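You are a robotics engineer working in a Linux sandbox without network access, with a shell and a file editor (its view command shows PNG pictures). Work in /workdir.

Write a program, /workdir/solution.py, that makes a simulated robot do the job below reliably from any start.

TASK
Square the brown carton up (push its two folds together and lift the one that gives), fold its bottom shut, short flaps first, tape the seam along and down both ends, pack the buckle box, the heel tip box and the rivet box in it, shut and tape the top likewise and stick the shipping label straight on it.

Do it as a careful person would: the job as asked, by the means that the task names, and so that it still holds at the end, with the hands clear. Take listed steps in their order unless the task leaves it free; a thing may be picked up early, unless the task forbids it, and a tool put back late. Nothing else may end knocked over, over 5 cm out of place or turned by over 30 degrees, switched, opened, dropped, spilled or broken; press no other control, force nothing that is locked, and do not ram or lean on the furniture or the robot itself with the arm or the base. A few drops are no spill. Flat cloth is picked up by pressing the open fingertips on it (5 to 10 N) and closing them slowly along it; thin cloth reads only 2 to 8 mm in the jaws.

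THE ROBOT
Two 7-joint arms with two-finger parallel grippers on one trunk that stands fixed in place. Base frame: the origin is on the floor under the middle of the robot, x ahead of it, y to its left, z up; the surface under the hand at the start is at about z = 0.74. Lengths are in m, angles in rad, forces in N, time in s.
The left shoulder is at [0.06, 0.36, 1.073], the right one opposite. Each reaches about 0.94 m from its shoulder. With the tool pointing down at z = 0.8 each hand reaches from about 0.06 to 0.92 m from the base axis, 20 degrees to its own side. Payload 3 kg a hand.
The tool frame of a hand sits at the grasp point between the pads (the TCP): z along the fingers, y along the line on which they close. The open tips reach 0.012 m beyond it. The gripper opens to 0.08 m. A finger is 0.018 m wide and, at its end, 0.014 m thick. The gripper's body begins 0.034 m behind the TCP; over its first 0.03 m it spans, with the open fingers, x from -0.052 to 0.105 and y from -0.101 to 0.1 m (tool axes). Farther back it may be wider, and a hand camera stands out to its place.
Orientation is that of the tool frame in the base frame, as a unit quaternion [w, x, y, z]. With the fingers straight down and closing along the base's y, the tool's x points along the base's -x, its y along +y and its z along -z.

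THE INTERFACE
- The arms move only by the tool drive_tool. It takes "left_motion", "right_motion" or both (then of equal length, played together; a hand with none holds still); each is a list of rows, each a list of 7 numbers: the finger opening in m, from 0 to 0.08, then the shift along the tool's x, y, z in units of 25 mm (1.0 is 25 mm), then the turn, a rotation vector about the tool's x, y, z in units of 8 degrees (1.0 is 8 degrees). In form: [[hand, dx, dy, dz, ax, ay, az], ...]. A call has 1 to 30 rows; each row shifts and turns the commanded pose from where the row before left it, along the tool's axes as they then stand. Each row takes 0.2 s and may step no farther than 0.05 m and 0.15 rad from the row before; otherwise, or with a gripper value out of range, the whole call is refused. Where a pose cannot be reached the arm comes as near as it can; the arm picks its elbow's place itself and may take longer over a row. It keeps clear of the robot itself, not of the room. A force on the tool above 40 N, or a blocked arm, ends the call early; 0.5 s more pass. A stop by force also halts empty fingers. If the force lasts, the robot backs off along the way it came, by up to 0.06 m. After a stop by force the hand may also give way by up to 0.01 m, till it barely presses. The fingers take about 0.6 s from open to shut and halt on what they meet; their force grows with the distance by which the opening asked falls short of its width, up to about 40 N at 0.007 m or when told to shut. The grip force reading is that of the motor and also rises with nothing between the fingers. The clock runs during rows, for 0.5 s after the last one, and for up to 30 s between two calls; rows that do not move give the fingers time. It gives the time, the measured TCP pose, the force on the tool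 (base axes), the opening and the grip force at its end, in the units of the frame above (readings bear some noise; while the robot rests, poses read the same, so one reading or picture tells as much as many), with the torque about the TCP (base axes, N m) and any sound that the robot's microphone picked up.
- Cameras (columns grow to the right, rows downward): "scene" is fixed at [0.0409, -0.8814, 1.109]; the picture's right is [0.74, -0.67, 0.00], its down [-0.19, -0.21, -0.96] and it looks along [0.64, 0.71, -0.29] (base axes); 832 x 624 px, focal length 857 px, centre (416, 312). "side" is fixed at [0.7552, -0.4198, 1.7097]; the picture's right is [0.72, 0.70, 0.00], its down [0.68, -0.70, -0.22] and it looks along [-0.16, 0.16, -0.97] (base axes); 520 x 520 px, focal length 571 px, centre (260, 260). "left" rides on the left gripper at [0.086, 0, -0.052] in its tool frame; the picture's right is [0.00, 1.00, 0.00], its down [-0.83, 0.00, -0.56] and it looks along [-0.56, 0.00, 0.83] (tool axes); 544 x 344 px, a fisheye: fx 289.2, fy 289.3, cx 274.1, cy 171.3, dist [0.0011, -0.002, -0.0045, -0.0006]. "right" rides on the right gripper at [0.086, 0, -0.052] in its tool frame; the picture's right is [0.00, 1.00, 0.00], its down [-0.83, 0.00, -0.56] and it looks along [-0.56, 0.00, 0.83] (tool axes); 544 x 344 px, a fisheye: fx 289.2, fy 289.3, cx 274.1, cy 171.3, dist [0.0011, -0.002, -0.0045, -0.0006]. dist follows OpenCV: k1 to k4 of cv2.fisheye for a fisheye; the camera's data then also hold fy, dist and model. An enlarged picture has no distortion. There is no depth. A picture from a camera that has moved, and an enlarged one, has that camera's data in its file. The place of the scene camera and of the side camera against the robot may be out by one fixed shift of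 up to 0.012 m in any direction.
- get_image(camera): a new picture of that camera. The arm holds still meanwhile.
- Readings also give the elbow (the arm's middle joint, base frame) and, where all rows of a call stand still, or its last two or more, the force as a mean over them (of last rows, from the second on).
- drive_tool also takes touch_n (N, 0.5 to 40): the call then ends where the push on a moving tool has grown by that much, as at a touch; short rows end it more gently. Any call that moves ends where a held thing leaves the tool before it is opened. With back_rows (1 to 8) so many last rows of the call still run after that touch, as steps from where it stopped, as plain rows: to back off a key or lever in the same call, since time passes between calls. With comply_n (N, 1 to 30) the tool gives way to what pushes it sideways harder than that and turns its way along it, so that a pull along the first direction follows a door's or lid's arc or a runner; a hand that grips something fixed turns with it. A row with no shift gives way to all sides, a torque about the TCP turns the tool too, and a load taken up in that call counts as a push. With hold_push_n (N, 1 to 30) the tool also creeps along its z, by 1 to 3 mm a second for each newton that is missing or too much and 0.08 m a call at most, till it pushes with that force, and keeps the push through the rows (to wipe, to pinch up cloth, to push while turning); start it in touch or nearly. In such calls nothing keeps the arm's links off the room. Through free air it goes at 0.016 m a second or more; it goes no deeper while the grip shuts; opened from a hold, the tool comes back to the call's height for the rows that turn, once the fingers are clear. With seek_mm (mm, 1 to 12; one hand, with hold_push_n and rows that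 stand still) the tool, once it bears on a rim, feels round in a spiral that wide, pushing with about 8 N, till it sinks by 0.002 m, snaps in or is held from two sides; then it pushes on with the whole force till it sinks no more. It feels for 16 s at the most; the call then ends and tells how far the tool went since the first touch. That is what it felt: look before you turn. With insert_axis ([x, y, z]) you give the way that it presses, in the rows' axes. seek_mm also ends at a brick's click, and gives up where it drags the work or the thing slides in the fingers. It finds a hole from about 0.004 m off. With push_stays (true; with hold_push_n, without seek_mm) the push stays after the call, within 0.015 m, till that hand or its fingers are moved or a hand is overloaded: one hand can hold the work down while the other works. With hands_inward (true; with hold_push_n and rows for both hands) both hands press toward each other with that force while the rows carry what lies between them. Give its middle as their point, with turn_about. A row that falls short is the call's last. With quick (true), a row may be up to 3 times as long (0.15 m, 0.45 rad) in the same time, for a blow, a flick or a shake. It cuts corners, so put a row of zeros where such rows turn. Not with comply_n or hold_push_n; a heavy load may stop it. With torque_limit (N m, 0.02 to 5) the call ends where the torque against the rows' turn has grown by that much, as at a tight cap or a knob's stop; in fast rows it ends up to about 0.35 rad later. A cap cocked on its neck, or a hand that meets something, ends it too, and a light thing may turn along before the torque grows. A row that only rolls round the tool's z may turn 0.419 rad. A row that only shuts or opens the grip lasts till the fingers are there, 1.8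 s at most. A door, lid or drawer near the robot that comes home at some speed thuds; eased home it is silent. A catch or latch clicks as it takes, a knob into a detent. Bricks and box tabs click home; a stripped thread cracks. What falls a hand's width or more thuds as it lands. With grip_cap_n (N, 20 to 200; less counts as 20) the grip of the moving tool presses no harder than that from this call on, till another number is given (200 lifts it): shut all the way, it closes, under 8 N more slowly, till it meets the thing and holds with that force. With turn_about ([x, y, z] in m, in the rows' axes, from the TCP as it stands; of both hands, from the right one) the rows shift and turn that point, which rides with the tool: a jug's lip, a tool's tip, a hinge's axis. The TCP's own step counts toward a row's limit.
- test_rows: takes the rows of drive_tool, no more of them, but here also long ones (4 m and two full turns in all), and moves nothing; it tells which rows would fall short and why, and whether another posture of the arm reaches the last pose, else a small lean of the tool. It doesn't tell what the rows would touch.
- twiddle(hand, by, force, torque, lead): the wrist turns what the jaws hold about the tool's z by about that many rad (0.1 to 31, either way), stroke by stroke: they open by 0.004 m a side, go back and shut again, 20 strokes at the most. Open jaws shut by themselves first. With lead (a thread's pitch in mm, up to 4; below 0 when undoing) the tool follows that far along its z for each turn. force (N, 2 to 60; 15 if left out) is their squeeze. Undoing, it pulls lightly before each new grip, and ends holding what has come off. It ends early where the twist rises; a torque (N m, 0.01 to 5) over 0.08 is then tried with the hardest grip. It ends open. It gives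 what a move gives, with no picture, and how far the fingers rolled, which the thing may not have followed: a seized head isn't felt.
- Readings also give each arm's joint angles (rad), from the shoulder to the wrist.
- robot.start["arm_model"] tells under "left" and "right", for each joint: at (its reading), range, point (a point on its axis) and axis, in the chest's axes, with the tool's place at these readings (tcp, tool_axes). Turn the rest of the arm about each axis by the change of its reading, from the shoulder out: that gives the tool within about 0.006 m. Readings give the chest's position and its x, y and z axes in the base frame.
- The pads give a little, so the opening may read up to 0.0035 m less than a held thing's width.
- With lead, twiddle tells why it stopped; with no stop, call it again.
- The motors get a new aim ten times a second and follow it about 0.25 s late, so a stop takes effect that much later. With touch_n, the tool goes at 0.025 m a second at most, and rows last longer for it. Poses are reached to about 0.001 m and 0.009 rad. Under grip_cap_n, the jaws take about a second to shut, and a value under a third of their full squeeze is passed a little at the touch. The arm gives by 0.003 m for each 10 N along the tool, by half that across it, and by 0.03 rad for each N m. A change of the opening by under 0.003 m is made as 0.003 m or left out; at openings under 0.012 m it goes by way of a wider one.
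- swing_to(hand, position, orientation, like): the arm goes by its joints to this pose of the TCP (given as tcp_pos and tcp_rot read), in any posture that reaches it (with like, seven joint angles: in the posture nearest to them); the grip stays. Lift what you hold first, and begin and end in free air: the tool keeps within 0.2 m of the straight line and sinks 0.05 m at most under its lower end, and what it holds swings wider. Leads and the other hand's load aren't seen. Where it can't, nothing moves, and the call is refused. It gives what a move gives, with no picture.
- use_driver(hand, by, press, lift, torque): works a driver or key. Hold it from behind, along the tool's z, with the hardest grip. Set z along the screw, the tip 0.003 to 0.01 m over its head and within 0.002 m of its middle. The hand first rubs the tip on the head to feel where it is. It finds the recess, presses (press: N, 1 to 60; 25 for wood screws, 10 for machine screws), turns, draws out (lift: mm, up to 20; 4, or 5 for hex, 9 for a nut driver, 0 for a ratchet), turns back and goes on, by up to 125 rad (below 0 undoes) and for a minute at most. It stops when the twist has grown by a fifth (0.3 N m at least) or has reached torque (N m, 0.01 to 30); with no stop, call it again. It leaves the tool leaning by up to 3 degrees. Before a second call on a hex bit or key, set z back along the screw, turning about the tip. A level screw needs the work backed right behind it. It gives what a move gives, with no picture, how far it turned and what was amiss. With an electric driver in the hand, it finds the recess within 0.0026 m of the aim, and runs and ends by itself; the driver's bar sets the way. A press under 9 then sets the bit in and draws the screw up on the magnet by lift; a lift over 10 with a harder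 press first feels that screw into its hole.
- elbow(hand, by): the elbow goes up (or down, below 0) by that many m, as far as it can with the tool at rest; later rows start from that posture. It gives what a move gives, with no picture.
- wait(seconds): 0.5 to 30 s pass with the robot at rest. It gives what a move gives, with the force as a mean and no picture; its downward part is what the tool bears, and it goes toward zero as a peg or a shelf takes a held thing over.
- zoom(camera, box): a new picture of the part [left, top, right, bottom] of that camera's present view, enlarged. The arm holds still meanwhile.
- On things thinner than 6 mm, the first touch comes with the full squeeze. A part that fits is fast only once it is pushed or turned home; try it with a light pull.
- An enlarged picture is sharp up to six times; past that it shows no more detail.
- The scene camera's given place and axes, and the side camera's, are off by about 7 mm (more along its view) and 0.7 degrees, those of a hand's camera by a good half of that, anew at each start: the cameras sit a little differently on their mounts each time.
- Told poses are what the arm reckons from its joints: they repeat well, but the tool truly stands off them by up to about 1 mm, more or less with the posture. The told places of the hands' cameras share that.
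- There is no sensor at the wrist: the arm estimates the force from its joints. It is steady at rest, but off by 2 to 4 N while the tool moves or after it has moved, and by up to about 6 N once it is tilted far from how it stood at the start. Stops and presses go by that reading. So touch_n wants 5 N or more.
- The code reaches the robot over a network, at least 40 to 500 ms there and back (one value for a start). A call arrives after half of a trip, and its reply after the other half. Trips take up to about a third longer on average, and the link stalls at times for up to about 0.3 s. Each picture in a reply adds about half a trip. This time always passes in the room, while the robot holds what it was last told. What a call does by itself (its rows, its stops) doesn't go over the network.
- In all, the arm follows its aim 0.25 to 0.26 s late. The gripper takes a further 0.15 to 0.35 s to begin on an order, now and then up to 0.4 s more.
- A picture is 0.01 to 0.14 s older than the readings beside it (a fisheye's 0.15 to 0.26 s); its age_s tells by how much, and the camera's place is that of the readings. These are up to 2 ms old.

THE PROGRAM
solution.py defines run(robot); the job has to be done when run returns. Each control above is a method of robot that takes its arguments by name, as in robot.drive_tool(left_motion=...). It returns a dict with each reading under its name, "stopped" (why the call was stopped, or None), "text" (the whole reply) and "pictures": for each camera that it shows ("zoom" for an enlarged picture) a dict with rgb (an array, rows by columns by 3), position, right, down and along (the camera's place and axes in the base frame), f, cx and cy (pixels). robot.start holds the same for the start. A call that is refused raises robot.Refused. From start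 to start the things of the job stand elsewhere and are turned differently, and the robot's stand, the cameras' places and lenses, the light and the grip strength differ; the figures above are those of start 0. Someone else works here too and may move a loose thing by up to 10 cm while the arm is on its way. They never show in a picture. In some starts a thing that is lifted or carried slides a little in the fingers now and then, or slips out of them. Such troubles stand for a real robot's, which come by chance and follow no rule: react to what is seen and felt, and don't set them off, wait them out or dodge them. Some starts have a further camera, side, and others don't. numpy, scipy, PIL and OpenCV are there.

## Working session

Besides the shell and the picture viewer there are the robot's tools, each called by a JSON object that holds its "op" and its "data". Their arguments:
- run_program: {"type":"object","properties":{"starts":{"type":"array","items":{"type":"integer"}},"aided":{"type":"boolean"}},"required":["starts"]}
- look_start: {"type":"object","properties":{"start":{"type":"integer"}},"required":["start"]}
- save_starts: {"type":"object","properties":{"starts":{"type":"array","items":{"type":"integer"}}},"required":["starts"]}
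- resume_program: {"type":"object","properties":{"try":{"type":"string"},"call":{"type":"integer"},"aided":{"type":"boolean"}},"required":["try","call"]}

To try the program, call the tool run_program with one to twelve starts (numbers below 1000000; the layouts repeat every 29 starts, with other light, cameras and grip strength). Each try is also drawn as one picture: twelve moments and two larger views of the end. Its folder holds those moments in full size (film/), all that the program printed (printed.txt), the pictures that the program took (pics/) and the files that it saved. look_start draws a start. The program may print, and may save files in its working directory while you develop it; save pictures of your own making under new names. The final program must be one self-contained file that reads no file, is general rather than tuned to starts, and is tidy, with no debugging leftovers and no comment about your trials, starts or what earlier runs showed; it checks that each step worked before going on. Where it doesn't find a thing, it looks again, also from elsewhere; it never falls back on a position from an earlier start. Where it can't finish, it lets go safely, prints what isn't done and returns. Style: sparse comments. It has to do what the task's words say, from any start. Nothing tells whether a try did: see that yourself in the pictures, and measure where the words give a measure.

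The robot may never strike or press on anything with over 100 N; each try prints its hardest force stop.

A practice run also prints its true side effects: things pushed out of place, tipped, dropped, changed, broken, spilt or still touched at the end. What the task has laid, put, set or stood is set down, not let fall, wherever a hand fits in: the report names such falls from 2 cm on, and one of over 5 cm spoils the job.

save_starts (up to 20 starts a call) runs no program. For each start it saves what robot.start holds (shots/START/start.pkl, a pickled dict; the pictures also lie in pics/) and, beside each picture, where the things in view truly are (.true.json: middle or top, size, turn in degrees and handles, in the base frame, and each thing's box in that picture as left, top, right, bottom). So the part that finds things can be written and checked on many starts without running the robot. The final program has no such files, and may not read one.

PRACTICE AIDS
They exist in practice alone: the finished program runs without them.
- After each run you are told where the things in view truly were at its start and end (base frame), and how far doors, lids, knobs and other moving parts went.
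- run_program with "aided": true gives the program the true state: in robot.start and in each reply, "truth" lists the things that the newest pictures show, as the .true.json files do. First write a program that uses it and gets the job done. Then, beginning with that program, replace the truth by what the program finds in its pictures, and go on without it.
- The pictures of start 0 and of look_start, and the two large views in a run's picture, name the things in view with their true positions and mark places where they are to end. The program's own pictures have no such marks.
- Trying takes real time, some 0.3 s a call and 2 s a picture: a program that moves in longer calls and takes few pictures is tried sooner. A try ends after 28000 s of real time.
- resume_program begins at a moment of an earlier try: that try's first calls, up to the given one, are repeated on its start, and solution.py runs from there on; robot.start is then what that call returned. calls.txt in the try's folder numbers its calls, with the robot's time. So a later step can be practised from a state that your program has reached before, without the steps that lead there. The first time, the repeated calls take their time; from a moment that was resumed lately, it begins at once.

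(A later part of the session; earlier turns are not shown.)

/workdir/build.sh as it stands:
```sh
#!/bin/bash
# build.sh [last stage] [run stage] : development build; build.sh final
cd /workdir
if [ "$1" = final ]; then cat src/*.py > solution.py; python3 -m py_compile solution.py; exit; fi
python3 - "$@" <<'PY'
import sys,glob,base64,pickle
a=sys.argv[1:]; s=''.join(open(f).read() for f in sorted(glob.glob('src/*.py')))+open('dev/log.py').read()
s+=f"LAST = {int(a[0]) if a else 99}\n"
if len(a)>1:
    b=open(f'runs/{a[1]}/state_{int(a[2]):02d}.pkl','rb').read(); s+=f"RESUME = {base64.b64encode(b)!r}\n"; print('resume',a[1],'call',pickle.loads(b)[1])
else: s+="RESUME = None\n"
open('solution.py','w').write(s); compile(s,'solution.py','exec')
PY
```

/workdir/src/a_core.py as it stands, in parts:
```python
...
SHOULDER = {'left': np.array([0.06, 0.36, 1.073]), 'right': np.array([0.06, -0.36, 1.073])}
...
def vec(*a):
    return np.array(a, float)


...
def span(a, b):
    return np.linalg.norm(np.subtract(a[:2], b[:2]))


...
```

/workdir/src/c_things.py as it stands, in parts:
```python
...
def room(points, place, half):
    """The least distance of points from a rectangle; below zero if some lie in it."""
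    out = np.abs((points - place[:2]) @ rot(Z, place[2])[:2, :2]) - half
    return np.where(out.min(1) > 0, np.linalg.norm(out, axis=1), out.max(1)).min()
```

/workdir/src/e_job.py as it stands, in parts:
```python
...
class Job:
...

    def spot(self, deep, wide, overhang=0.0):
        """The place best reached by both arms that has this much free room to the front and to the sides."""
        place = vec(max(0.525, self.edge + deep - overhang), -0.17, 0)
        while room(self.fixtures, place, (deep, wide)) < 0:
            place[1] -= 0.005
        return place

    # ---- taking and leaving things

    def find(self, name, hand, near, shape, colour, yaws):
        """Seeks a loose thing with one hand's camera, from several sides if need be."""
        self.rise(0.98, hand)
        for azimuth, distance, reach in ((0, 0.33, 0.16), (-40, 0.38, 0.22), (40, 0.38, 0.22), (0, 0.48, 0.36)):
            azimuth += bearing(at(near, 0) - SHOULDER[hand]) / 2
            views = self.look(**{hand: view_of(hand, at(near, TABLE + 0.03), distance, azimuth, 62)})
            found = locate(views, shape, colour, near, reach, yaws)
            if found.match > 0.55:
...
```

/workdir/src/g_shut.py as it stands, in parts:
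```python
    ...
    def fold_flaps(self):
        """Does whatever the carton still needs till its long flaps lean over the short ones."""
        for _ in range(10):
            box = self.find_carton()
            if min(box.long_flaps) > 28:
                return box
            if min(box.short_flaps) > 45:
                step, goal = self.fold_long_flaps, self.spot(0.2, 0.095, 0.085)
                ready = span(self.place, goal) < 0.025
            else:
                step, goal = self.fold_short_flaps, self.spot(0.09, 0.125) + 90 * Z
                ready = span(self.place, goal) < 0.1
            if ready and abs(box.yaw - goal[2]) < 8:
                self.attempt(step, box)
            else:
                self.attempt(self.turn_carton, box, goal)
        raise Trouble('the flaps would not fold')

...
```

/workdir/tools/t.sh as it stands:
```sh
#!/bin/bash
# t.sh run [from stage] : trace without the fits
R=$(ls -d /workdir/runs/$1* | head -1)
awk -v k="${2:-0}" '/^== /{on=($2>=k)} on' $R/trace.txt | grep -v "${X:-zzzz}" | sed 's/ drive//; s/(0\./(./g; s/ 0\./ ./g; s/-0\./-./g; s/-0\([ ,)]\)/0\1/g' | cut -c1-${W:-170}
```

```bash
cd /workdir
python3 - <<'E'
p='src/e_job.py'; s=open(p).read()
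s=s.replace('''    # ---- taking and leaving things
''','''    def taping_spot(self):
        """Far enough from the right shoulder for the gun to go down the near end, yet clear of what stands behind."""
        tightest = SHOULDER['right'] + vec(0.236, 0.207, 0)
        place = self.spot(0.2, 0.095, 0.085)
        while span(place, tightest) < 0.274:
            place += X * 0.002 if place[0] < self.edge + 0.25 else -Y * 0.002
        while room(self.fixtures, place, (0.2, 0.095)) < 0:
            place[1] -= 0.005
        return place

    # ---- taking and leaving things
''')
open(p,'w').write(s)
p='src/g_shut.py'; s=open(p).read()
s=s.replace("self.spot(0.2, 0.095, 0.085)\n                ready = span(self.place, goal) < 0.025","self.taping_spot()\n                ready = span(self.place, goal) < 0.01")
open(p,'w').write(s)
E
./build.sh 6 050_start7 3
```

```text
resume 050_start7 call 64
```

{"op": "resume_program", "data": {"try": "050_start7", "call": 64, "aided": true}}

```text
start 7: the program ran to its end; ended at 338 s after 102 calls; force stops 0; side effects: ct carton is still touched; ct carton back is still touched; picture: runs/052_start7/film.png
truly, at the start (base frame, m): brown carton middle [0.536, -0.047, 0.742], turned -70.0 degrees; buckle box middle [0.615, 0.273, 0.766], turned -90.0 degrees; brown carton inside top [0.496, -0.062, 0.818], turned -70.0 degrees; heel tip box middle [0.527, 0.274, 0.767], turned -90.0 degrees; rivet box middle [0.443, 0.274, 0.764], turned -90.0 degrees; shipping label middle [0.705, 0.144, 0.815], turned -83.0 degrees; brown carton back wall middle [0.587, -0.188, 0.751], turned to 178.0 degrees (shut 90.0, open 0.0); brown carton right wall middle [0.597, -0.217, 0.744], turned to 2.0 degrees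 (shut 90.0, open 0.0); brown carton back top flap middle [0.668, -0.159, 0.751], turned to 0.0 degrees (shut 90.0, open 0.0); brown carton back bottom flap middle [0.506, -0.218, 0.751], turned to 0.0 degrees (shut 90.0, open 0.0); brown carton right top flap middle [0.675, -0.188, 0.744], turned to -0.0 degrees (shut 90.0, open 0.0); brown carton right bottom flap middle [0.52, -0.245, 0.744], turned to -0.0 degrees (shut 90.0, open 0.0); brown carton front top flap middle [0.617, -0.018, 0.742], turned to 0.0 degrees (shut 90.0, open 0.0); brown carton left wall middle [0.526, -0.019, 0.748], turned to 2.0 degrees (shut 90.0, open 0.0); brown carton front bottom flap middle [0.455, -0.077, 0.742], turned to 0.0 degrees (shut 90.0, open 0.0); order board middle [0.53, 0.284, 0.744], turned 180.0 degrees
truly, at the end (base frame, m): brown carton middle [0.49, -0.245, 0.933], turned 178.0 degrees; buckle box middle [0.615, 0.273, 0.766], turned -90.0 degrees; brown carton inside top [0.528, -0.17, 0.912], turned 178.0 degrees; heel tip box middle [0.527, 0.274, 0.767], turned -90.0 degrees; rivet box middle [0.443, 0.274, 0.764], turned -90.0 degrees; shipping label middle [0.705, 0.144, 0.815], turned -83.0 degrees; brown carton back wall middle [0.494, -0.092, 0.933], turned to 90.3 degrees (shut 90.0, open 0.0); brown carton back bottom flap middle [0.534, -0.131, 0.909], turned to 90.3 degrees (shut 90.0, open 0.0); brown carton front bottom flap middle [0.532, -0.208, 0.909], turned to 90.2 degrees (shut 90.0, open 0.0); brown carton left bottom flap middle [0.565, -0.171, 0.97], turned to 89.9 degrees (shut 90.0, open 0.0); brown carton left wall middle [0.546, -0.171, 1.025], turned to 89.7 degrees (shut 90.0, open 0.0); brown carton back top flap middle [0.419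, -0.091, 0.977], turned to 1.1 degrees (shut 90.0, open 0.0); brown carton front top flap middle [0.415, -0.243, 0.976], turned to 0.5 degrees (shut 90.0, open 0.0); brown carton left top flap middle [0.475, -0.169, 1.067], turned to 0.0 degrees (shut 90.0, open 0.0); brown carton right bottom flap middle [0.495, -0.168, 0.851], turned to 89.9 degrees (shut 90.0, open 0.0); red tape gun middle [0.523, -0.5, 0.769], turned -4.0 degrees
truly, parts that move: brown carton back wall turns from 90 (shut) to 0 (open) degrees: 178 at the start, 45.5 to 178 on the way, 90.3 at the end; brown carton right wall turns from 90 (shut) to 0 (open) degrees: 2 at the start, 2 to 134.5 on the way, 89.7 at the end; brown carton back top flap turns from 90 (shut) to 0 (open) degrees: 0 at the start, 0 to 1.7 on the way, 1.1 at the end; brown carton back bottom flap turns from 90 (shut) to 0 (open) degrees: 0 at the start, -2.1 to 90.3 on the way, 90.3 at the end; brown carton right top flap turns from 90 (shut) to 0 (open) degrees: -0 at the start, -0 to -0 on the way, -0 at the end; brown carton right bottom flap turns from 90 (shut) to 0 (open) degrees: -0 at the start, -0 to 111.9 on the way, 89.9 at the end; brown carton front top flap turns from 90 (shut) to 0 (open) degrees: 0 at the start, -0.2 to 1.5 on the way, 0.5 at the end; brown carton left wall turns from 90 (shut) to 0 (open) degrees: 2 at the start, 2 to 134.5 on the way, 89.7 at the end
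FAILED 5 turn_over: Trouble('the left arm fell short') at turn_over:1031 tip_onto_end:1017 both:201 move:167 play:192
```

```bash
cd /workdir; X='rise:\|pick:' W=150 tools/t.sh 052 4 | sed 's/ T:[-0-9,]*//' | tail -n +8
```

```text
   fit find (.5303 -.5208) (-3.7) m0.89
   fit pick (.5311 -.5204) (-3.6) m0.92
122 242s tape_seam:1179 L(.513 -.169 .926) F(-1 0 10) w33.3 R(.746 -.169 1.052) F(0 -1 -2) w22.1 T0.45 C(.573 -.250 .864) y0 t90 w90 B:90,90,90,90
123 243s roll_onto_wall:1165 L(.513 -.169 .926) F(-1 0 11) w33.3 R(.727 -.170 1.052) F(7 0 -4) w22.1 T-.28 C(.572 -.250 .864) y0 t90 w90 B:90,90,90,90
124 244s roll_onto_wall:1165 L(.513 -.169 .926) F(-2 0 11) w33.3 R(.725 -.170 1.053) F(9 1 -4) w22.1 T-.53 C(.572 -.250 .864) y0 t90 w90 B:90,90,90,90
125 248s tape_seam:1183 L(.513 -.169 .926) F(-2 0 11) w33.3 R(.718 -.169 1.105) F(2 0 1) w22.1 T0.51 C(.572 -.250 .864) y0 t90 w90 B:90,90,90,90
126 250s tape_seam:1188 L(.513 -.169 .926) F(0 -1 10) w33.3 R(.685 -.170 1.100) F(3 1 8) w22.1 T0.94 C(.572 -.250 .864) y0 t90 w90 B:90,90,90,90
127 253s tape_seam:1189 L(.512 .030 1.000) F(0 0 -2) w33.6 R(.685 -.169 1.100) F(1 0 9) w22.1 T0.96 C(.572 -.250 .864) y0 t90 w90 B:90,90,90,90
128 259s tape_seam:1190 R(.536 -.169 1.112) F(3 0 5) w22.1 T0.29 C(.572 -.249 .864) y0 t90 w90 B:90,90,90,90
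129 266s tape_seam:1190 R(.395 -.169 1.081) F(1 0 10) w21.8 T-.39 C(.572 -.249 .864) y0 t90 w90 B:90,90,90,90
130 268s tape_seam:1190 R(.364 -.170 1.069) F(4 1 6) w21.8 T-.42 C(.572 -.249 .864) y0 t90 w90 B:90,90,90,90
131 272s tape_seam:1192 L(.627 -.120 .929) F(0 1 4) w49.6 R(.364 -.169 1.069) F(2 1 6) w21.8 T-.37 C(.572 -.249 .864) y0 t90 w90 B:90,90,90,90
132 273s bear:215 L(.627 -.120 .928) F(-2 2 9) w49.6 R(.364 -.169 1.069) F(3 1 6) w21.8 T-.37 C(.572 -.249 .864) y0 t90 w90 B:90,90,90,90
133 274s bear:215 L(.627 -.121 .928) F(-2 2 10) w49.6 R(.364 -.169 1.069) F(3 1 6) w21.8 T-.37 C(.572 -.250 .864) y0 t90 w90 B:90,90,90,90
134 274s bear:215 L(.627 -.121 .928) F(-3 2 12) w49.6 R(.364 -.169 1.069) F(3 1 6) w21.8 T-.38 C(.572 -.250 .864) y0 t90 w90 B:90,90,90,90
135 277s tape_seam:1194 L(.628 -.121 .928) F(-1 0 12) w49.6 R(.331 -.169 1.053) F(2 0 -2) w22.1 T0.77 C(.572 -.250 .864) y0 t90 w90 B:90,90,90,90
136 278s roll_onto_wall:1165 L(.628 -.121 .928) F(-2 0 12) w49.6 R(.338 -.169 1.057) F(-2 0 -3) w22.1 T0.77 C(.572 -.250 .864) y0 t90 w90 B:90,90,90,9
137 279s roll_onto_wall:1165 L(.628 -.121 .928) F(-1 0 12) w49.6 R(.341 -.169 1.058) F(-5 1 -2) w22.1 T1.16 C(.573 -.250 .864) y0 t90 w90 B:90,90,90,9
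138 280s roll_onto_wall:1165 L(.628 -.120 .928) F(0 0 11) w49.6 R(.344 -.169 1.057) F(-5 0 -1) w22.1 T1.42 C(.574 -.250 .864) y1 t90 w90 B:90,90,90,90
139 281s roll_onto_wall:1165 L(.628 -.120 .928) F(1 0 12) w49.6 R(.345 -.169 1.057) F(-6 -1 -3) w22.1 T1.52 C(.574 -.250 .864) y1 t90 w90 B:90,90,90,9
140 287s tape_seam:1198 L(.630 -.120 .928) F(4 1 10) w49.6 R(.399 -.169 1.044) F(-11 1 5) w22.4 T1.60 C(.576 -.249 .864) y1 t90 w90 B:90,90,90,90
141 288s tape_seam:1198 L(.630 -.120 .928) F(4 1 10) w49.6 R(.401 -.169 1.045) F(-13 -1 8) w22.4 T1.62 C(.576 -.249 .864) y1 t90 w90 B:90,90,90,90
142 291s tape_seam:1200 L(.630 -.120 .928) F(2 2 11) w49.6 R(.376 -.320 1.056) F(1 1 -2) w22.1 T0.74 C(.576 -.249 .864) y1 t90 w90 B:90,90,90,90
143 293s tape_seam:1202 L(.627 .000 1.031) F(-1 2 -1) w49.6 C(.574 -.249 .864) y1 t90 w90 B:90,90,90,90
144 295s tape_seam:1203 R(.462 -.419 1.123) F(1 1 -4) w22.1 T0.70 C(.574 -.249 .864) y1 t90 w90 B:90,90,90,90
145 301s put_gun:817 R(.479 -.512 .792) F(0 0 -6) w22.1 T0.21 C(.574 -.249 .864) y1 t90 w90 B:90,90,90,90
146 302s put_gun:818 R(.479 -.513 .772) F(-1 2 -1) w22.1 T-.14 C(.574 -.249 .864) y1 t90 w90 B:90,90,90,90
147 304s put_gun:819 R(.479 -.513 .771) F(-3 1 1) w60.2 T-.22 C(.574 -.249 .864) y1 t90 w90 B:90,90,90,90
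150 310s find_carton:1051 L(.525 -.037 1.118) F(0 0 -1) w79.7 R(.525 -.302 1.120) F(0 0 -2) w80.0 C(.574 -.249 .864) y1 t90 w90 B:90,90,90,90
   fit fit_carton (.5736 -.1732) (.3 89.9 82.6 84.0 82.5 83.0) m0.92
153 313s tape_shut:1212 L(.458 -.052 1.032) F(0 0 -1) w79.7 R(.459 -.295 1.033) F(0 0 0) w80.0 C(.574 -.249 .864) y1 t90 w90 B:90,90,90,90
156 316s tape_shut:1213 L(.632 -.070 1.043) F(-2 1 -1) w79.7 R(.633 -.276 1.044) F(-2 0 0) w80.0 C(.574 -.249 .864) y1 t90 w90 B:90,90,90,90
== 5 turn_over after call 158
159 319s find_carton:1051 L(.525 -.041 1.119) F(1 -1 -2) w79.7 R(.526 -.305 1.119) F(0 0 -1) w80.0 C(.574 -.249 .864) y1 t90 w90 B:90,90,90,90
   fit fit_carton (.5730 -.1733) (.2 89.9 81.2 83.5 82.5 81.9) m0.92
162 324s tip_onto_end:1012 L(.507 -.022 1.025) F(1 3 0) w39.7 R(.509 -.324 1.026) F(2 0 2) w40.0 C(.574 -.249 .864) y1 t90 w90 B:90,90,90,90
163 326s tip_onto_end:1013 L(.508 -.082 .885) F(0 8 0) w40.0 R(.508 -.264 .887) F(1 -6 1) w40.0 C(.574 -.249 .864) y0 t90 w90 B:90,90,90,90
164 327s bear:215 L(.508 -.083 .885) F(-2 10 2) w40.0 R(.508 -.264 .887) F(2 -7 2) w40.0 C(.575 -.249 .864) y0 t90 w90 B:90,90,90,90
165 334s tip_onto_end:1017 L(.532 -.081 .973) F(0 8 2) w39.7 R(.532 -.262 .973) F(-1 -6 -1) w40.0 C(.469 -.247 1.004) y179 t91 w90 B:90,90,90,90
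166 338s tip_onto_end:1017 L(.541 -.079 .977) F(0 10 0) w39.7 R(.542 -.261 .978) F(3 -6 -1) w40.0 C(.490 -.245 .933) y178 t90 w90 B:90,90,90,90
FAILED 5 turn_over: Trouble('the left arm fell short') at turn_over:1031 tip_onto_end:1017 both:201 move:167 play:192
```

```bash
cd /workdir && ls && wc -l src/*.py dev/*.py && cat build.sh
```

```text
__pycache__
build.sh
dev
pics
runs
shots
solution.py
src
start0
tools
v
  247 src/a_core.py
  233 src/b_sight.py
  128 src/c_things.py
   82 src/d_poses.py
  132 src/e_job.py
  212 src/f_square.py
  180 src/g_shut.py
  118 src/h_pack.py
  136 dev/base.py
   25 dev/cam.py
   19 dev/e1.py
   20 dev/e2.py
   24 dev/kin.py
   72 dev/log.py
 1628 total
#!/bin/bash
# build.sh [last stage] [run stage] : development build; build.sh final
cd /workdir
if [ "$1" = final ]; then cat src/*.py > solution.py; python3 -m py_compile solution.py; exit; fi
python3 - "$@" <<'PY'
import sys,glob,base64,pickle
a=sys.argv[1:]; s=''.join(open(f).read() for f in sorted(glob.glob('src/*.py')))+open('dev/log.py').read()
s+=f"LAST = {int(a[0]) if a else 99}\n"
if len(a)>1:
    b=open(f'runs/{a[1]}/state_{int(a[2]):02d}.pkl','rb').read(); s+=f"RESUME = {base64.b64encode(b)!r}\n"; print('resume',a[1],'call',pickle.loads(b)[1])
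else: s+="RESUME = None\n"
open('solution.py','w').write(s); compile(s,'solution.py','exec')
PY
```

```bash
cd /workdir && cat src/a_core.py src/b_sight.py
```

```text
"""Sets up a flat carton, tapes its bottom, packs three boxes, tapes its top and labels it."""
from collections import namedtuple
from contextlib import suppress

import cv2
import numpy as np
from scipy.optimize import least_squares
from scipy.spatial.transform import Rotation

X, Y, Z = np.eye(3)
DOWN = np.diag([-1.0, 1.0, -1.0])
TABLE = 0.74
SHOULDER = {'left': np.array([0.06, 0.36, 1.073]), 'right': np.array([0.06, -0.36, 1.073])}
SIDE = {'left': 1, 'right': -1}
LENS = np.array([0.086, 0.0, -0.052])
LENS_TILT = 34.0
TIP = 0.012
REACH = 0.7


class Trouble(Exception):
    """A step did not come out as it should."""


class Slipped(Trouble):
    """A held thing has left the fingers."""


# ---------------------------------------------------------------- geometry

def vec(*a):
    return np.array(a, float)


def unit(v):
    return np.asarray(v, float) / np.linalg.norm(v)


def sin(deg):
    return np.sin(np.radians(deg))


def cos(deg):
    return np.cos(np.radians(deg))


def wrap(deg, period=360):
    return (deg + period / 2) % period - period / 2


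def bearing(v):
    return np.degrees(np.arctan2(v[1], v[0]))


def heading(deg):
    return vec(cos(deg), sin(deg), 0)


def at(p, z):
    return vec(p[0], p[1], z)


def span(a, b):
    return np.linalg.norm(np.subtract(a[:2], b[:2]))


def rot(axis, deg):
    return Rotation.from_rotvec(unit(axis) * np.radians(deg)).as_matrix()


def rotvec(R):
    return Rotation.from_matrix(R).as_rotvec()


def turned(v):
    return Rotation.from_rotvec(v).as_matrix()


def tool(fingers, camera):
    """Tool axes with the fingers along one direction and the camera toward another."""
    z = unit(fingers)
    x = unit(camera - z * (camera @ z))
    return np.column_stack([x, np.cross(z, x), z])


def steps(a, b, size):
    return np.linspace(a, b, int(np.ceil(abs(b - a) / size)) + 1)[1:]


def lean_and_roll(hand, p, R):
    """Splits tool axes into a lean from the vertical and a roll within the wrist's range."""
    axis = np.cross(-Z, R[:, 2])
    size = np.linalg.norm(axis)
    lean = axis * np.arctan2(size, -R[2, 2]) / size if size > 1e-9 else np.zeros(3)
    roll = bearing((turned(-lean) @ R @ DOWN)[:, 0])
    middle = bearing(p - SHOULDER[hand]) - 45 * SIDE[hand]
    return lean, middle + wrap(roll - middle)


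# ---------------------------------------------------------------- arms

Pose = namedtuple('Pose', 'p R w step about', defaults=(None, None, None, 0.048, np.zeros(3)))
Pose.__doc__ = 'A way point: place, axes, opening, length of a row, and the point of the tool that moves straight.'


def stretch(hand, pose):
    """How far the arm is stretched in a pose, as the wrist's distance from the shoulder."""
    z = pose.R[:, 2]
    arm = pose.p - 0.207 * z - SHOULDER[hand]
    return np.hypot(arm @ z, np.linalg.norm(np.cross(arm, z)) - 0.088)


class Arms:
    """Plays way points on the two arms and keeps their latest readings."""

    def __init__(self, robot):
        self.robot = robot
        self.reply = robot.start
        self.aim = {h: Pose(*self.pose(h), min(self.width(h), 0.08)) for h in SIDE}

    def pose(self, hand):
        w, x, y, z = self.reply[hand + '_tcp_rot']
        return np.array(self.reply[hand + '_tcp_pos']), Rotation.from_quat([x, y, z, w]).as_matrix()

    def width(self, hand):
        return self.reply[hand + '_width']

    def force(self, hand):
        return np.array(self.reply[hand + '_contact_force'])

    def torque(self, hand):
        return np.array(self.reply[hand + '_ft_torque'])

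    def wait(self, seconds):
        self.reply = self.robot.wait(seconds=seconds)

    @staticmethod
    def leg(hand, a, b):
        """The way from pose a to pose b as a function of its fraction, and the rows that it takes."""
        lean_a, roll_a = lean_and_roll(hand, a.p, a.R)
        lean_b, roll_b = lean_and_roll(hand, b.p, b.R)
        if abs(wrap(roll_b - roll_a)) < 30:
            roll_b = roll_a + wrap(roll_b - roll_a)

        def way(f):
            R = turned(lean_a + (lean_b - lean_a) * f) @ rot(Z, roll_a + (roll_b - roll_a) * f) @ DOWN
            return Pose((a.p + a.R @ b.about) * (1 - f) + (b.p + b.R @ b.about) * f - R @ b.about, R, b.w)

        pairs = [(way(f), way(f + 0.01)) for f in (0, 0.25, 0.5, 0.75, 0.99)]
        rows = max(max(np.linalg.norm(q.p - p.p) / b.step, np.linalg.norm(rotvec(p.R.T @ q.R)) / 0.14) for p, q in pairs)
        return way, max(1, int(np.ceil(rows * 100 - 1e-6)))

    def move(self, left=(), right=(), **options):
        """Takes each hand through its way points, leg by leg together. Returns why it stopped, if it did."""
        plans = {h: [way] if isinstance(way, Pose) else list(way) for h, way in zip(SIDE, (left, right)) if len(way)}
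        rows = {h: [self.aim[h]] for h in plans}
        for k in range(max(map(len, plans.values()))):
            legs = {}
            for h, plan in plans.items():
                last = rows[h][-1]
                goal = plan[k] if k < len(plan) else Pose()
                legs[h] = self.leg(h, last, Pose(*(a if b is None else b for a, b in zip(last, goal))))
            count = max(n for _, n in legs.values())
            for h, (way, _) in legs.items():
                rows[h] += [way((i + 1) / count) for i in range(count)]
        for first in range(0, len(rows[h]) - 1, 30):
            stopped = self.play({h: poses[first:first + 31] for h, poses in rows.items()}, options)
            if stopped:
                return stopped
        return None

    def play(self, rows, options):
        motion = {}
        for h, poses in rows.items():
            motion[h + '_motion'] = [
                [float(b.w), *(a.R.T @ (b.p - a.p) / 0.025).tolist(), *(rotvec(a.R.T @ b.R) / np.radians(8)).tolist()]
                for a, b in zip(poses, poses[1:])]
        self.reply = self.robot.drive_tool(**motion, **options)
        stopped = self.reply['stopped']
        short = []
        for h, poses in rows.items():
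            p, R = self.pose(h)
            self.aim[h] = poses[-1]
            missed = np.linalg.norm(p - poses[-1].p) > 0.022 or np.linalg.norm(rotvec(R.T @ poses[-1].R)) > 0.12
            if stopped or missed:
                self.aim[h] = Pose(p, R, poses[-1].w)
            if missed and not stopped:
                short.append(h)
        if stopped and 'left the tool' in stopped:
            raise Slipped('a held thing slipped out')
        if short:
            raise Trouble(f'the {short[0]} arm fell short')
        if stopped and 'touch_n' not in options:
            raise Trouble(stopped)
        return stopped

    def one(self, hand, *way, **options):
        return self.move(**{hand: way}, **options)

    def both(self, way_of, **options):
        return self.move(**{hand: way_of(hand) for hand in SIDE}, **options)

    def shifted(self, hand, by, **more):
        return Pose(self.aim[hand].p + by, **more)

    def lag(self, hand):
        return self.aim[hand].p - self.pose(hand)[0]

    def bear(self, force, **ways):
        """Pushes each hand on along its way, by a few millimetres at the most, till it bears with a force."""
        for _ in range(4):
            missing = force + np.mean([self.force(hand) @ way for hand, way in ways.items()])
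            if missing < 1.5:
                return
            self.move(**{hand: self.shifted(hand, way * min(0.0004 * missing, 0.003)) for hand, way in ways.items()})
        raise Trouble('the carton is not where it was seen')

    def pinch(self, hand, force):
        """Shuts the fingers and returns how wide the thing between them is."""
        self.one(hand, Pose(w=0.0), grip_cap_n=force)
        self.one(hand, Pose())
        return self.width(hand)


def view_pose(lens, azimuth, pitch):
    """Tool pose that puts the hand's camera at a place, looking along an azimuth and pitched below level."""
    R = rot(Z, azimuth) @ rot(Y, pitch - 90 + LENS_TILT) @ DOWN
    return Pose(lens - R @ LENS, R)


def view_of(hand, target, distance, azimuth, pitch):
    """A pose for looking at a target, flatter and from farther off where the arm would not reach."""
    while True:
        pose = view_pose(target - distance * (heading(azimuth) * cos(pitch) - Z * sin(pitch)), azimuth, pitch)
        if stretch(hand, pose) < REACH or pitch < 38:
            return pose
        distance *= sin(pitch) / sin(pitch - 2)
        pitch -= 2


def kept_aside(hand, pose, y):
    """The pose shifted, if need be, so that the hand and wrist stay on their own side of a line."""
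    tips = np.array([[x, side, z] for x, side, z in ((0, 0.105, -0.035), (0, 0.105, -0.11), (0.06, 0.06, -0.22))])
    points = pose.p + np.vstack([tips * (a, b, 1) for a in (-1, 1) for b in (-1, 1)]) @ pose.R.T
    return pose._replace(p=pose.p + Y * SIDE[hand] * max(0, 0.035 - np.min((points[:, 1] - y) * SIDE[hand])))


# ---------------------------------------------------------------- sight

FRAME = (800, 520)
CORNERS = np.array([[x, y, z] for x in (-1, 1) for y in (-1, 1) for z in (-1, 1)], float)
WIDE = (20, 12, 7, 4, 3)
Fit = namedtuple('Fit', 'values match')


def block(middle, half, axes=np.eye(3)):
    return middle + (CORNERS * half) @ np.transpose(axes)


def placed(solids, p, R):
    return [p + solid @ R.T for solid in solids]


def ramp(value, low, high):
    return np.clip((value - low) / (high - low), 0, 1)


def sample(image, uv):
    uv = (np.asarray(uv) - 0.5).astype(np.float32)
    rows = uv.reshape(-1, uv.shape[-2], 2)
    found = cv2.remap(image, rows, None, cv2.INTER_LINEAR, borderMode=cv2.BORDER_REPLICATE)
    return found.reshape(uv.shape[:-1] + image.shape[2:])


def finger_solids(width):
    solids = []
    for side in (-1, 1):
        pad = block(vec(0, side * (width / 2 + 0.007), 0), (0.01, 0.0085, 0.0125))
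        crank = block(vec(0, side * (width / 2 + 0.014), -0.027), (0.011, 0.014, 0.012))
        solids.append(np.vstack([pad, crank]))
    return solids


class Eye:
    """What is learnt about a hand camera: how it sits on its mount, and its colour cast."""

    def __init__(self):
        self.mount = np.zeros(6)
        self.cast = None


class View:
    """A hand camera's picture, freed of distortion, with colours taken relative to the table's."""

    def __init__(self, picture, eye, width, held=()):
        self.eye = eye
        self.slack = np.zeros(3)
        self.f = picture['f']
        self.middle = np.array(FRAME) / 2
        self.told = np.array(picture['position']), np.column_stack([picture[k] for k in ('right', 'down', 'along')])
        lens = np.array([[self.f, 0, picture['cx'] - 0.5], [0, picture['fy'], picture['cy'] - 0.5], [0, 0, 1]])
        plain = np.array([[self.f, 0, self.middle[0] - 0.5], [0, self.f, self.middle[1] - 0.5], [0, 0, 1]])
        maps = cv2.fisheye.initUndistortRectifyMap(lens, np.array(picture['dist'], float), np.eye(3), plain, FRAME,
                                                   cv2.CV_32FC1)
        rgb = np.asarray(picture['rgb'], np.float32)[..., :3]
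        self.rgb = cv2.remap(cv2.GaussianBlur(rgb, (0, 0), 0.6), *maps, cv2.INTER_LINEAR)
        self.seen = cv2.remap(np.ones(rgb.shape[:2], np.float32), *maps, cv2.INTER_LINEAR) > 0.999
        axes = self.told[1] @ np.column_stack([Y, -X * cos(LENS_TILT) - Z * sin(LENS_TILT),
                                               Z * cos(LENS_TILT) - X * sin(LENS_TILT)]).T
        fingers = placed([*finger_solids(width), *held], self.told[0] - axes @ LENS, axes)
        self.seen &= cv2.dilate(self.cover(fingers), np.ones((13, 13))) == 0
        tone = np.log(cv2.GaussianBlur(self.rgb, (0, 0), 0.7) + 6)
        if eye.cast is None:
            eye.cast = self.table_tone(tone)
        tone -= eye.cast
        self.light = tone.mean(2)
        self.warm = tone[..., 0] - tone[..., 1]
        self.sunny = tone[..., 1] - tone[..., 2]

    def table_tone(self, tone):
        """The commonest colour among the bright pixels."""
        tone = tone[self.seen]
        tone = tone[tone.mean(1) > np.percentile(tone.mean(1), 50)][::7]
        mode = np.median(tone, axis=0)
        for _ in range(5):
            off = tone - mode
            apart = np.abs(np.diff(off)).sum(1) + 0.3 * np.abs(off.mean(1))
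            mode = np.median(tone[apart < np.percentile(apart, 40)], axis=0)
        return mode

    def place(self):
        p, R = self.told
        return p + R @ self.eye.mount[:3] + self.slack, R @ turned(self.eye.mount[3:])

    def pixels(self, points):
        p, R = self.place()
        d = (points - p) @ R
        return self.middle + self.f * d[..., :2] / np.maximum(d[..., 2:], 0.01)

    def rays(self, uv):
        d = np.concatenate([(uv - self.middle) / self.f, np.ones_like(uv[..., :1])], -1)
        return d / np.linalg.norm(d, axis=-1, keepdims=True)

    def on_plane(self, uv, z):
        p, R = self.place()
        d = self.rays(uv) @ R.T
        return p + d * (z - p[2]) / np.minimum(d[..., 2:], -1e-3)

    def shows(self, uv):
        within = np.all((uv > 1) & (uv < np.array(FRAME) - 1), axis=-1)
        return within & (sample(self.seen.astype(np.float32), uv) > 0.99)

    def share(self, colour, points):
        """How much of the visible points has a colour; None if too few of them show."""
        uv = self.pixels(np.reshape(points, (-1, 3)))
        shown = self.shows(uv)
        return sample(colour(self), uv)[shown].mean() if shown.mean() > 0.3 else None

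    def cover(self, solids):
        mask = np.zeros(FRAME[::-1], np.uint8)
        for solid in solids:
            hull = cv2.convexHull(np.round((self.pixels(solid) - 0.5) * 8).astype(np.int32))
            cv2.fillConvexPoly(mask, hull, 1, shift=3)
        return mask

    def outline(self, solids, gap=6):
        """Points along the silhouette: the corners that each lies between, its pixel and the outward normal."""
        ends, spots, normals, first = [], [], [], 0
        for solid in solids:
            uv = self.pixels(solid)
            hull = cv2.convexHull(uv.astype(np.float32), returnPoints=False)[:, 0]
            for i, j in zip(hull, np.roll(hull, -1)):
                d = uv[j] - uv[i]
                count = min(int(np.linalg.norm(d) / gap + 0.5), 150)
                if count:
                    ends.append(np.tile([first + i, first + j], (count, 1)))
                    spots.append(uv[i] + np.outer((np.arange(count) + 0.5) / count, d))
                    normals.append(np.tile(unit([d[1], -d[0]]), (count, 1)))
            first += len(solid)
        ends, spots, normals = map(np.vstack, (ends, spots, normals))
        mask = self.cover(solids).astype(np.float32)
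        free = (sample(mask, spots + 2 * normals) < 0.3) & (sample(mask, spots + 5 * normals) < 0.3)
        return ends[free], spots[free], normals[free]

    def edges(self, solids, colour, reach):
        """Seeks the coloured thing's edge across its silhouette. Gives corners, rays and the count of places tried."""
        ends, spots, normals = self.outline(solids)
        shown = self.shows(spots - 3 * normals) & self.shows(spots + 3 * normals) if len(spots) else []
        if not np.any(shown):
            return np.zeros((0, 2), int), np.zeros((0, 3)), 0
        ends, spots, normals = ends[shown], spots[shown], normals[shown]
        offsets = np.arange(-reach - 3, reach + 3.1, 0.5)
        across = spots[:, None] + normals[:, None] * offsets[:, None]
        rgb, tint = sample(self.rgb, across), sample(colour(self), across)
        step = np.linalg.norm(rgb[:, 8:-4] - rgb[:, 4:-8], axis=2)
        gate = ramp(tint[:, :-12] - tint[:, 12:], 0.2, 0.6) * (self.shows(across[:, :-12]) & self.shows(across[:, 12:]))
        best = np.argmax(step * gate * (1 - 0.3 * np.abs(offsets[6:-6]) / reach), axis=1)
        rows = np.arange(len(best))
        near = np.clip(best[:, None] + np.arange(-3, 4), 0, step.shape[1] - 1)
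        weight = np.maximum(step[rows[:, None], near] - 0.6 * step[rows, best][:, None], 1e-6)
        found = (weight * offsets[6:-6][near]).sum(1) / weight.sum(1)
        good = gate[rows, best] > 0.2
        return ends[good], self.rays(spots + normals * found[:, None])[good], len(spots)

    def misses(self, solids, ends, rays):
        """By how many pixels the rays pass the edges that they belong to."""
        p, R = self.place()
        corners = np.vstack(solids) - p
        normal = np.cross(corners[ends[:, 0]], corners[ends[:, 1]])
        return self.f * np.sum(normal * (rays @ R.T), axis=1) / np.linalg.norm(normal, axis=1)


def search(views, shape, colour, guess, reach, yaws, grid=0.01):
    """Best place and yaw for a shape near a guess: its colour just within the silhouette, and not beyond."""
    line = np.arange(-reach, reach + 1e-9, grid)
    shifts = np.array([[x, y, 0] for x in line for y in line])
    tints = [np.pad(np.where(v.seen, cv2.blur(colour(v), (3, 3)), 0.4)[1:-1, 1:-1], 1, constant_values=0.4) for v in views]
    best = (-np.inf, None)
    for yaw in yaws:
        solids = shape(vec(*guess[:2], yaw, *guess[3:]))
        corners = np.vstack(solids)
        score = np.zeros(len(shifts))
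        for view, tint in zip(views, tints):
            ends, spots, normals = view.outline(solids, 10)
            if not len(spots):
                continue
            p, R = view.place()
            depth = np.linalg.norm(corners[ends].mean(1) - p, axis=1, keepdims=True)
            margin = normals * 0.7 * grid * view.f / depth
            for sign in (-1, 1):
                points = p + view.rays(spots + sign * margin) @ R.T * depth
                score -= sign * sample(tint.astype(np.float32), view.pixels(points + shifts[:, None])).mean(1)
        k = np.argmax(score - 0.3 * np.linalg.norm(shifts, axis=1))
        if score[k] > best[0]:
            best = score[k], vec(*(guess[:2] + shifts[k, :2]), yaw, *guess[3:])
    return best[1]


def fit(views, shape, colour, guess, spread, reaches=(12, 7, 4, 3)):
    """Fits a shape's values to the edges in the views. The match is the share of its silhouette that is borne out."""
    guess, spread = np.array(guess, float), np.array(spread, float)
    state = np.zeros(len(guess))

    def misses(state):
        solids = shape(guess + state * spread)
        return np.concatenate([view.misses(solids, ends, rays) for view, (ends, rays, _) in zip(views, found)])

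    def costs(state):
        off = misses(state) * 4 / reach
        return np.concatenate([np.sign(off) * np.sqrt(np.log1p(off ** 2)), state])

    for reach in reaches:
        solids = shape(guess + state * spread)
        found = [view.edges(solids, colour, reach) for view in views]
        state = least_squares(costs, state, max_nfev=12).x
    match = np.sum(np.abs(misses(state)) < 2) / max(sum(tried for _, _, tried in found), 20)
    return Fit(guess + state * spread, match)


def locate(views, shape, colour, guess, reach, yaws, grid=0.01):
    return fit(views, shape, colour, search(views, shape, colour, guess, reach, yaws, grid), (0.05, 0.05, 20))


def calibrate(views, shape, colour, guess):
    """Finds the cameras' mounts from several views of one thing, allowing each view the arm's own small error."""
    eyes = list({id(view.eye): view.eye for view in views}.values())

    def seen_so(values):
        mounts, slacks = np.split(values[3:], [6 * len(eyes)])
        for eye, mount in zip(eyes, mounts.reshape(-1, 6)):
            eye.mount = mount
        for view, slack in zip(views, slacks.reshape(-1, 3)):
            view.slack = slack
        return shape(values[:3])

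    spread = [0.05, 0.05, 10] + ([0.003] * 3 + [0.005] * 3) * len(eyes) + [0.0005] * 3 * len(views)
    found = fit(views, seen_so, colour, np.concatenate([guess, np.zeros(len(spread) - 3)]), spread, WIDE)
    return Fit(found.values[:3], found.match)
```

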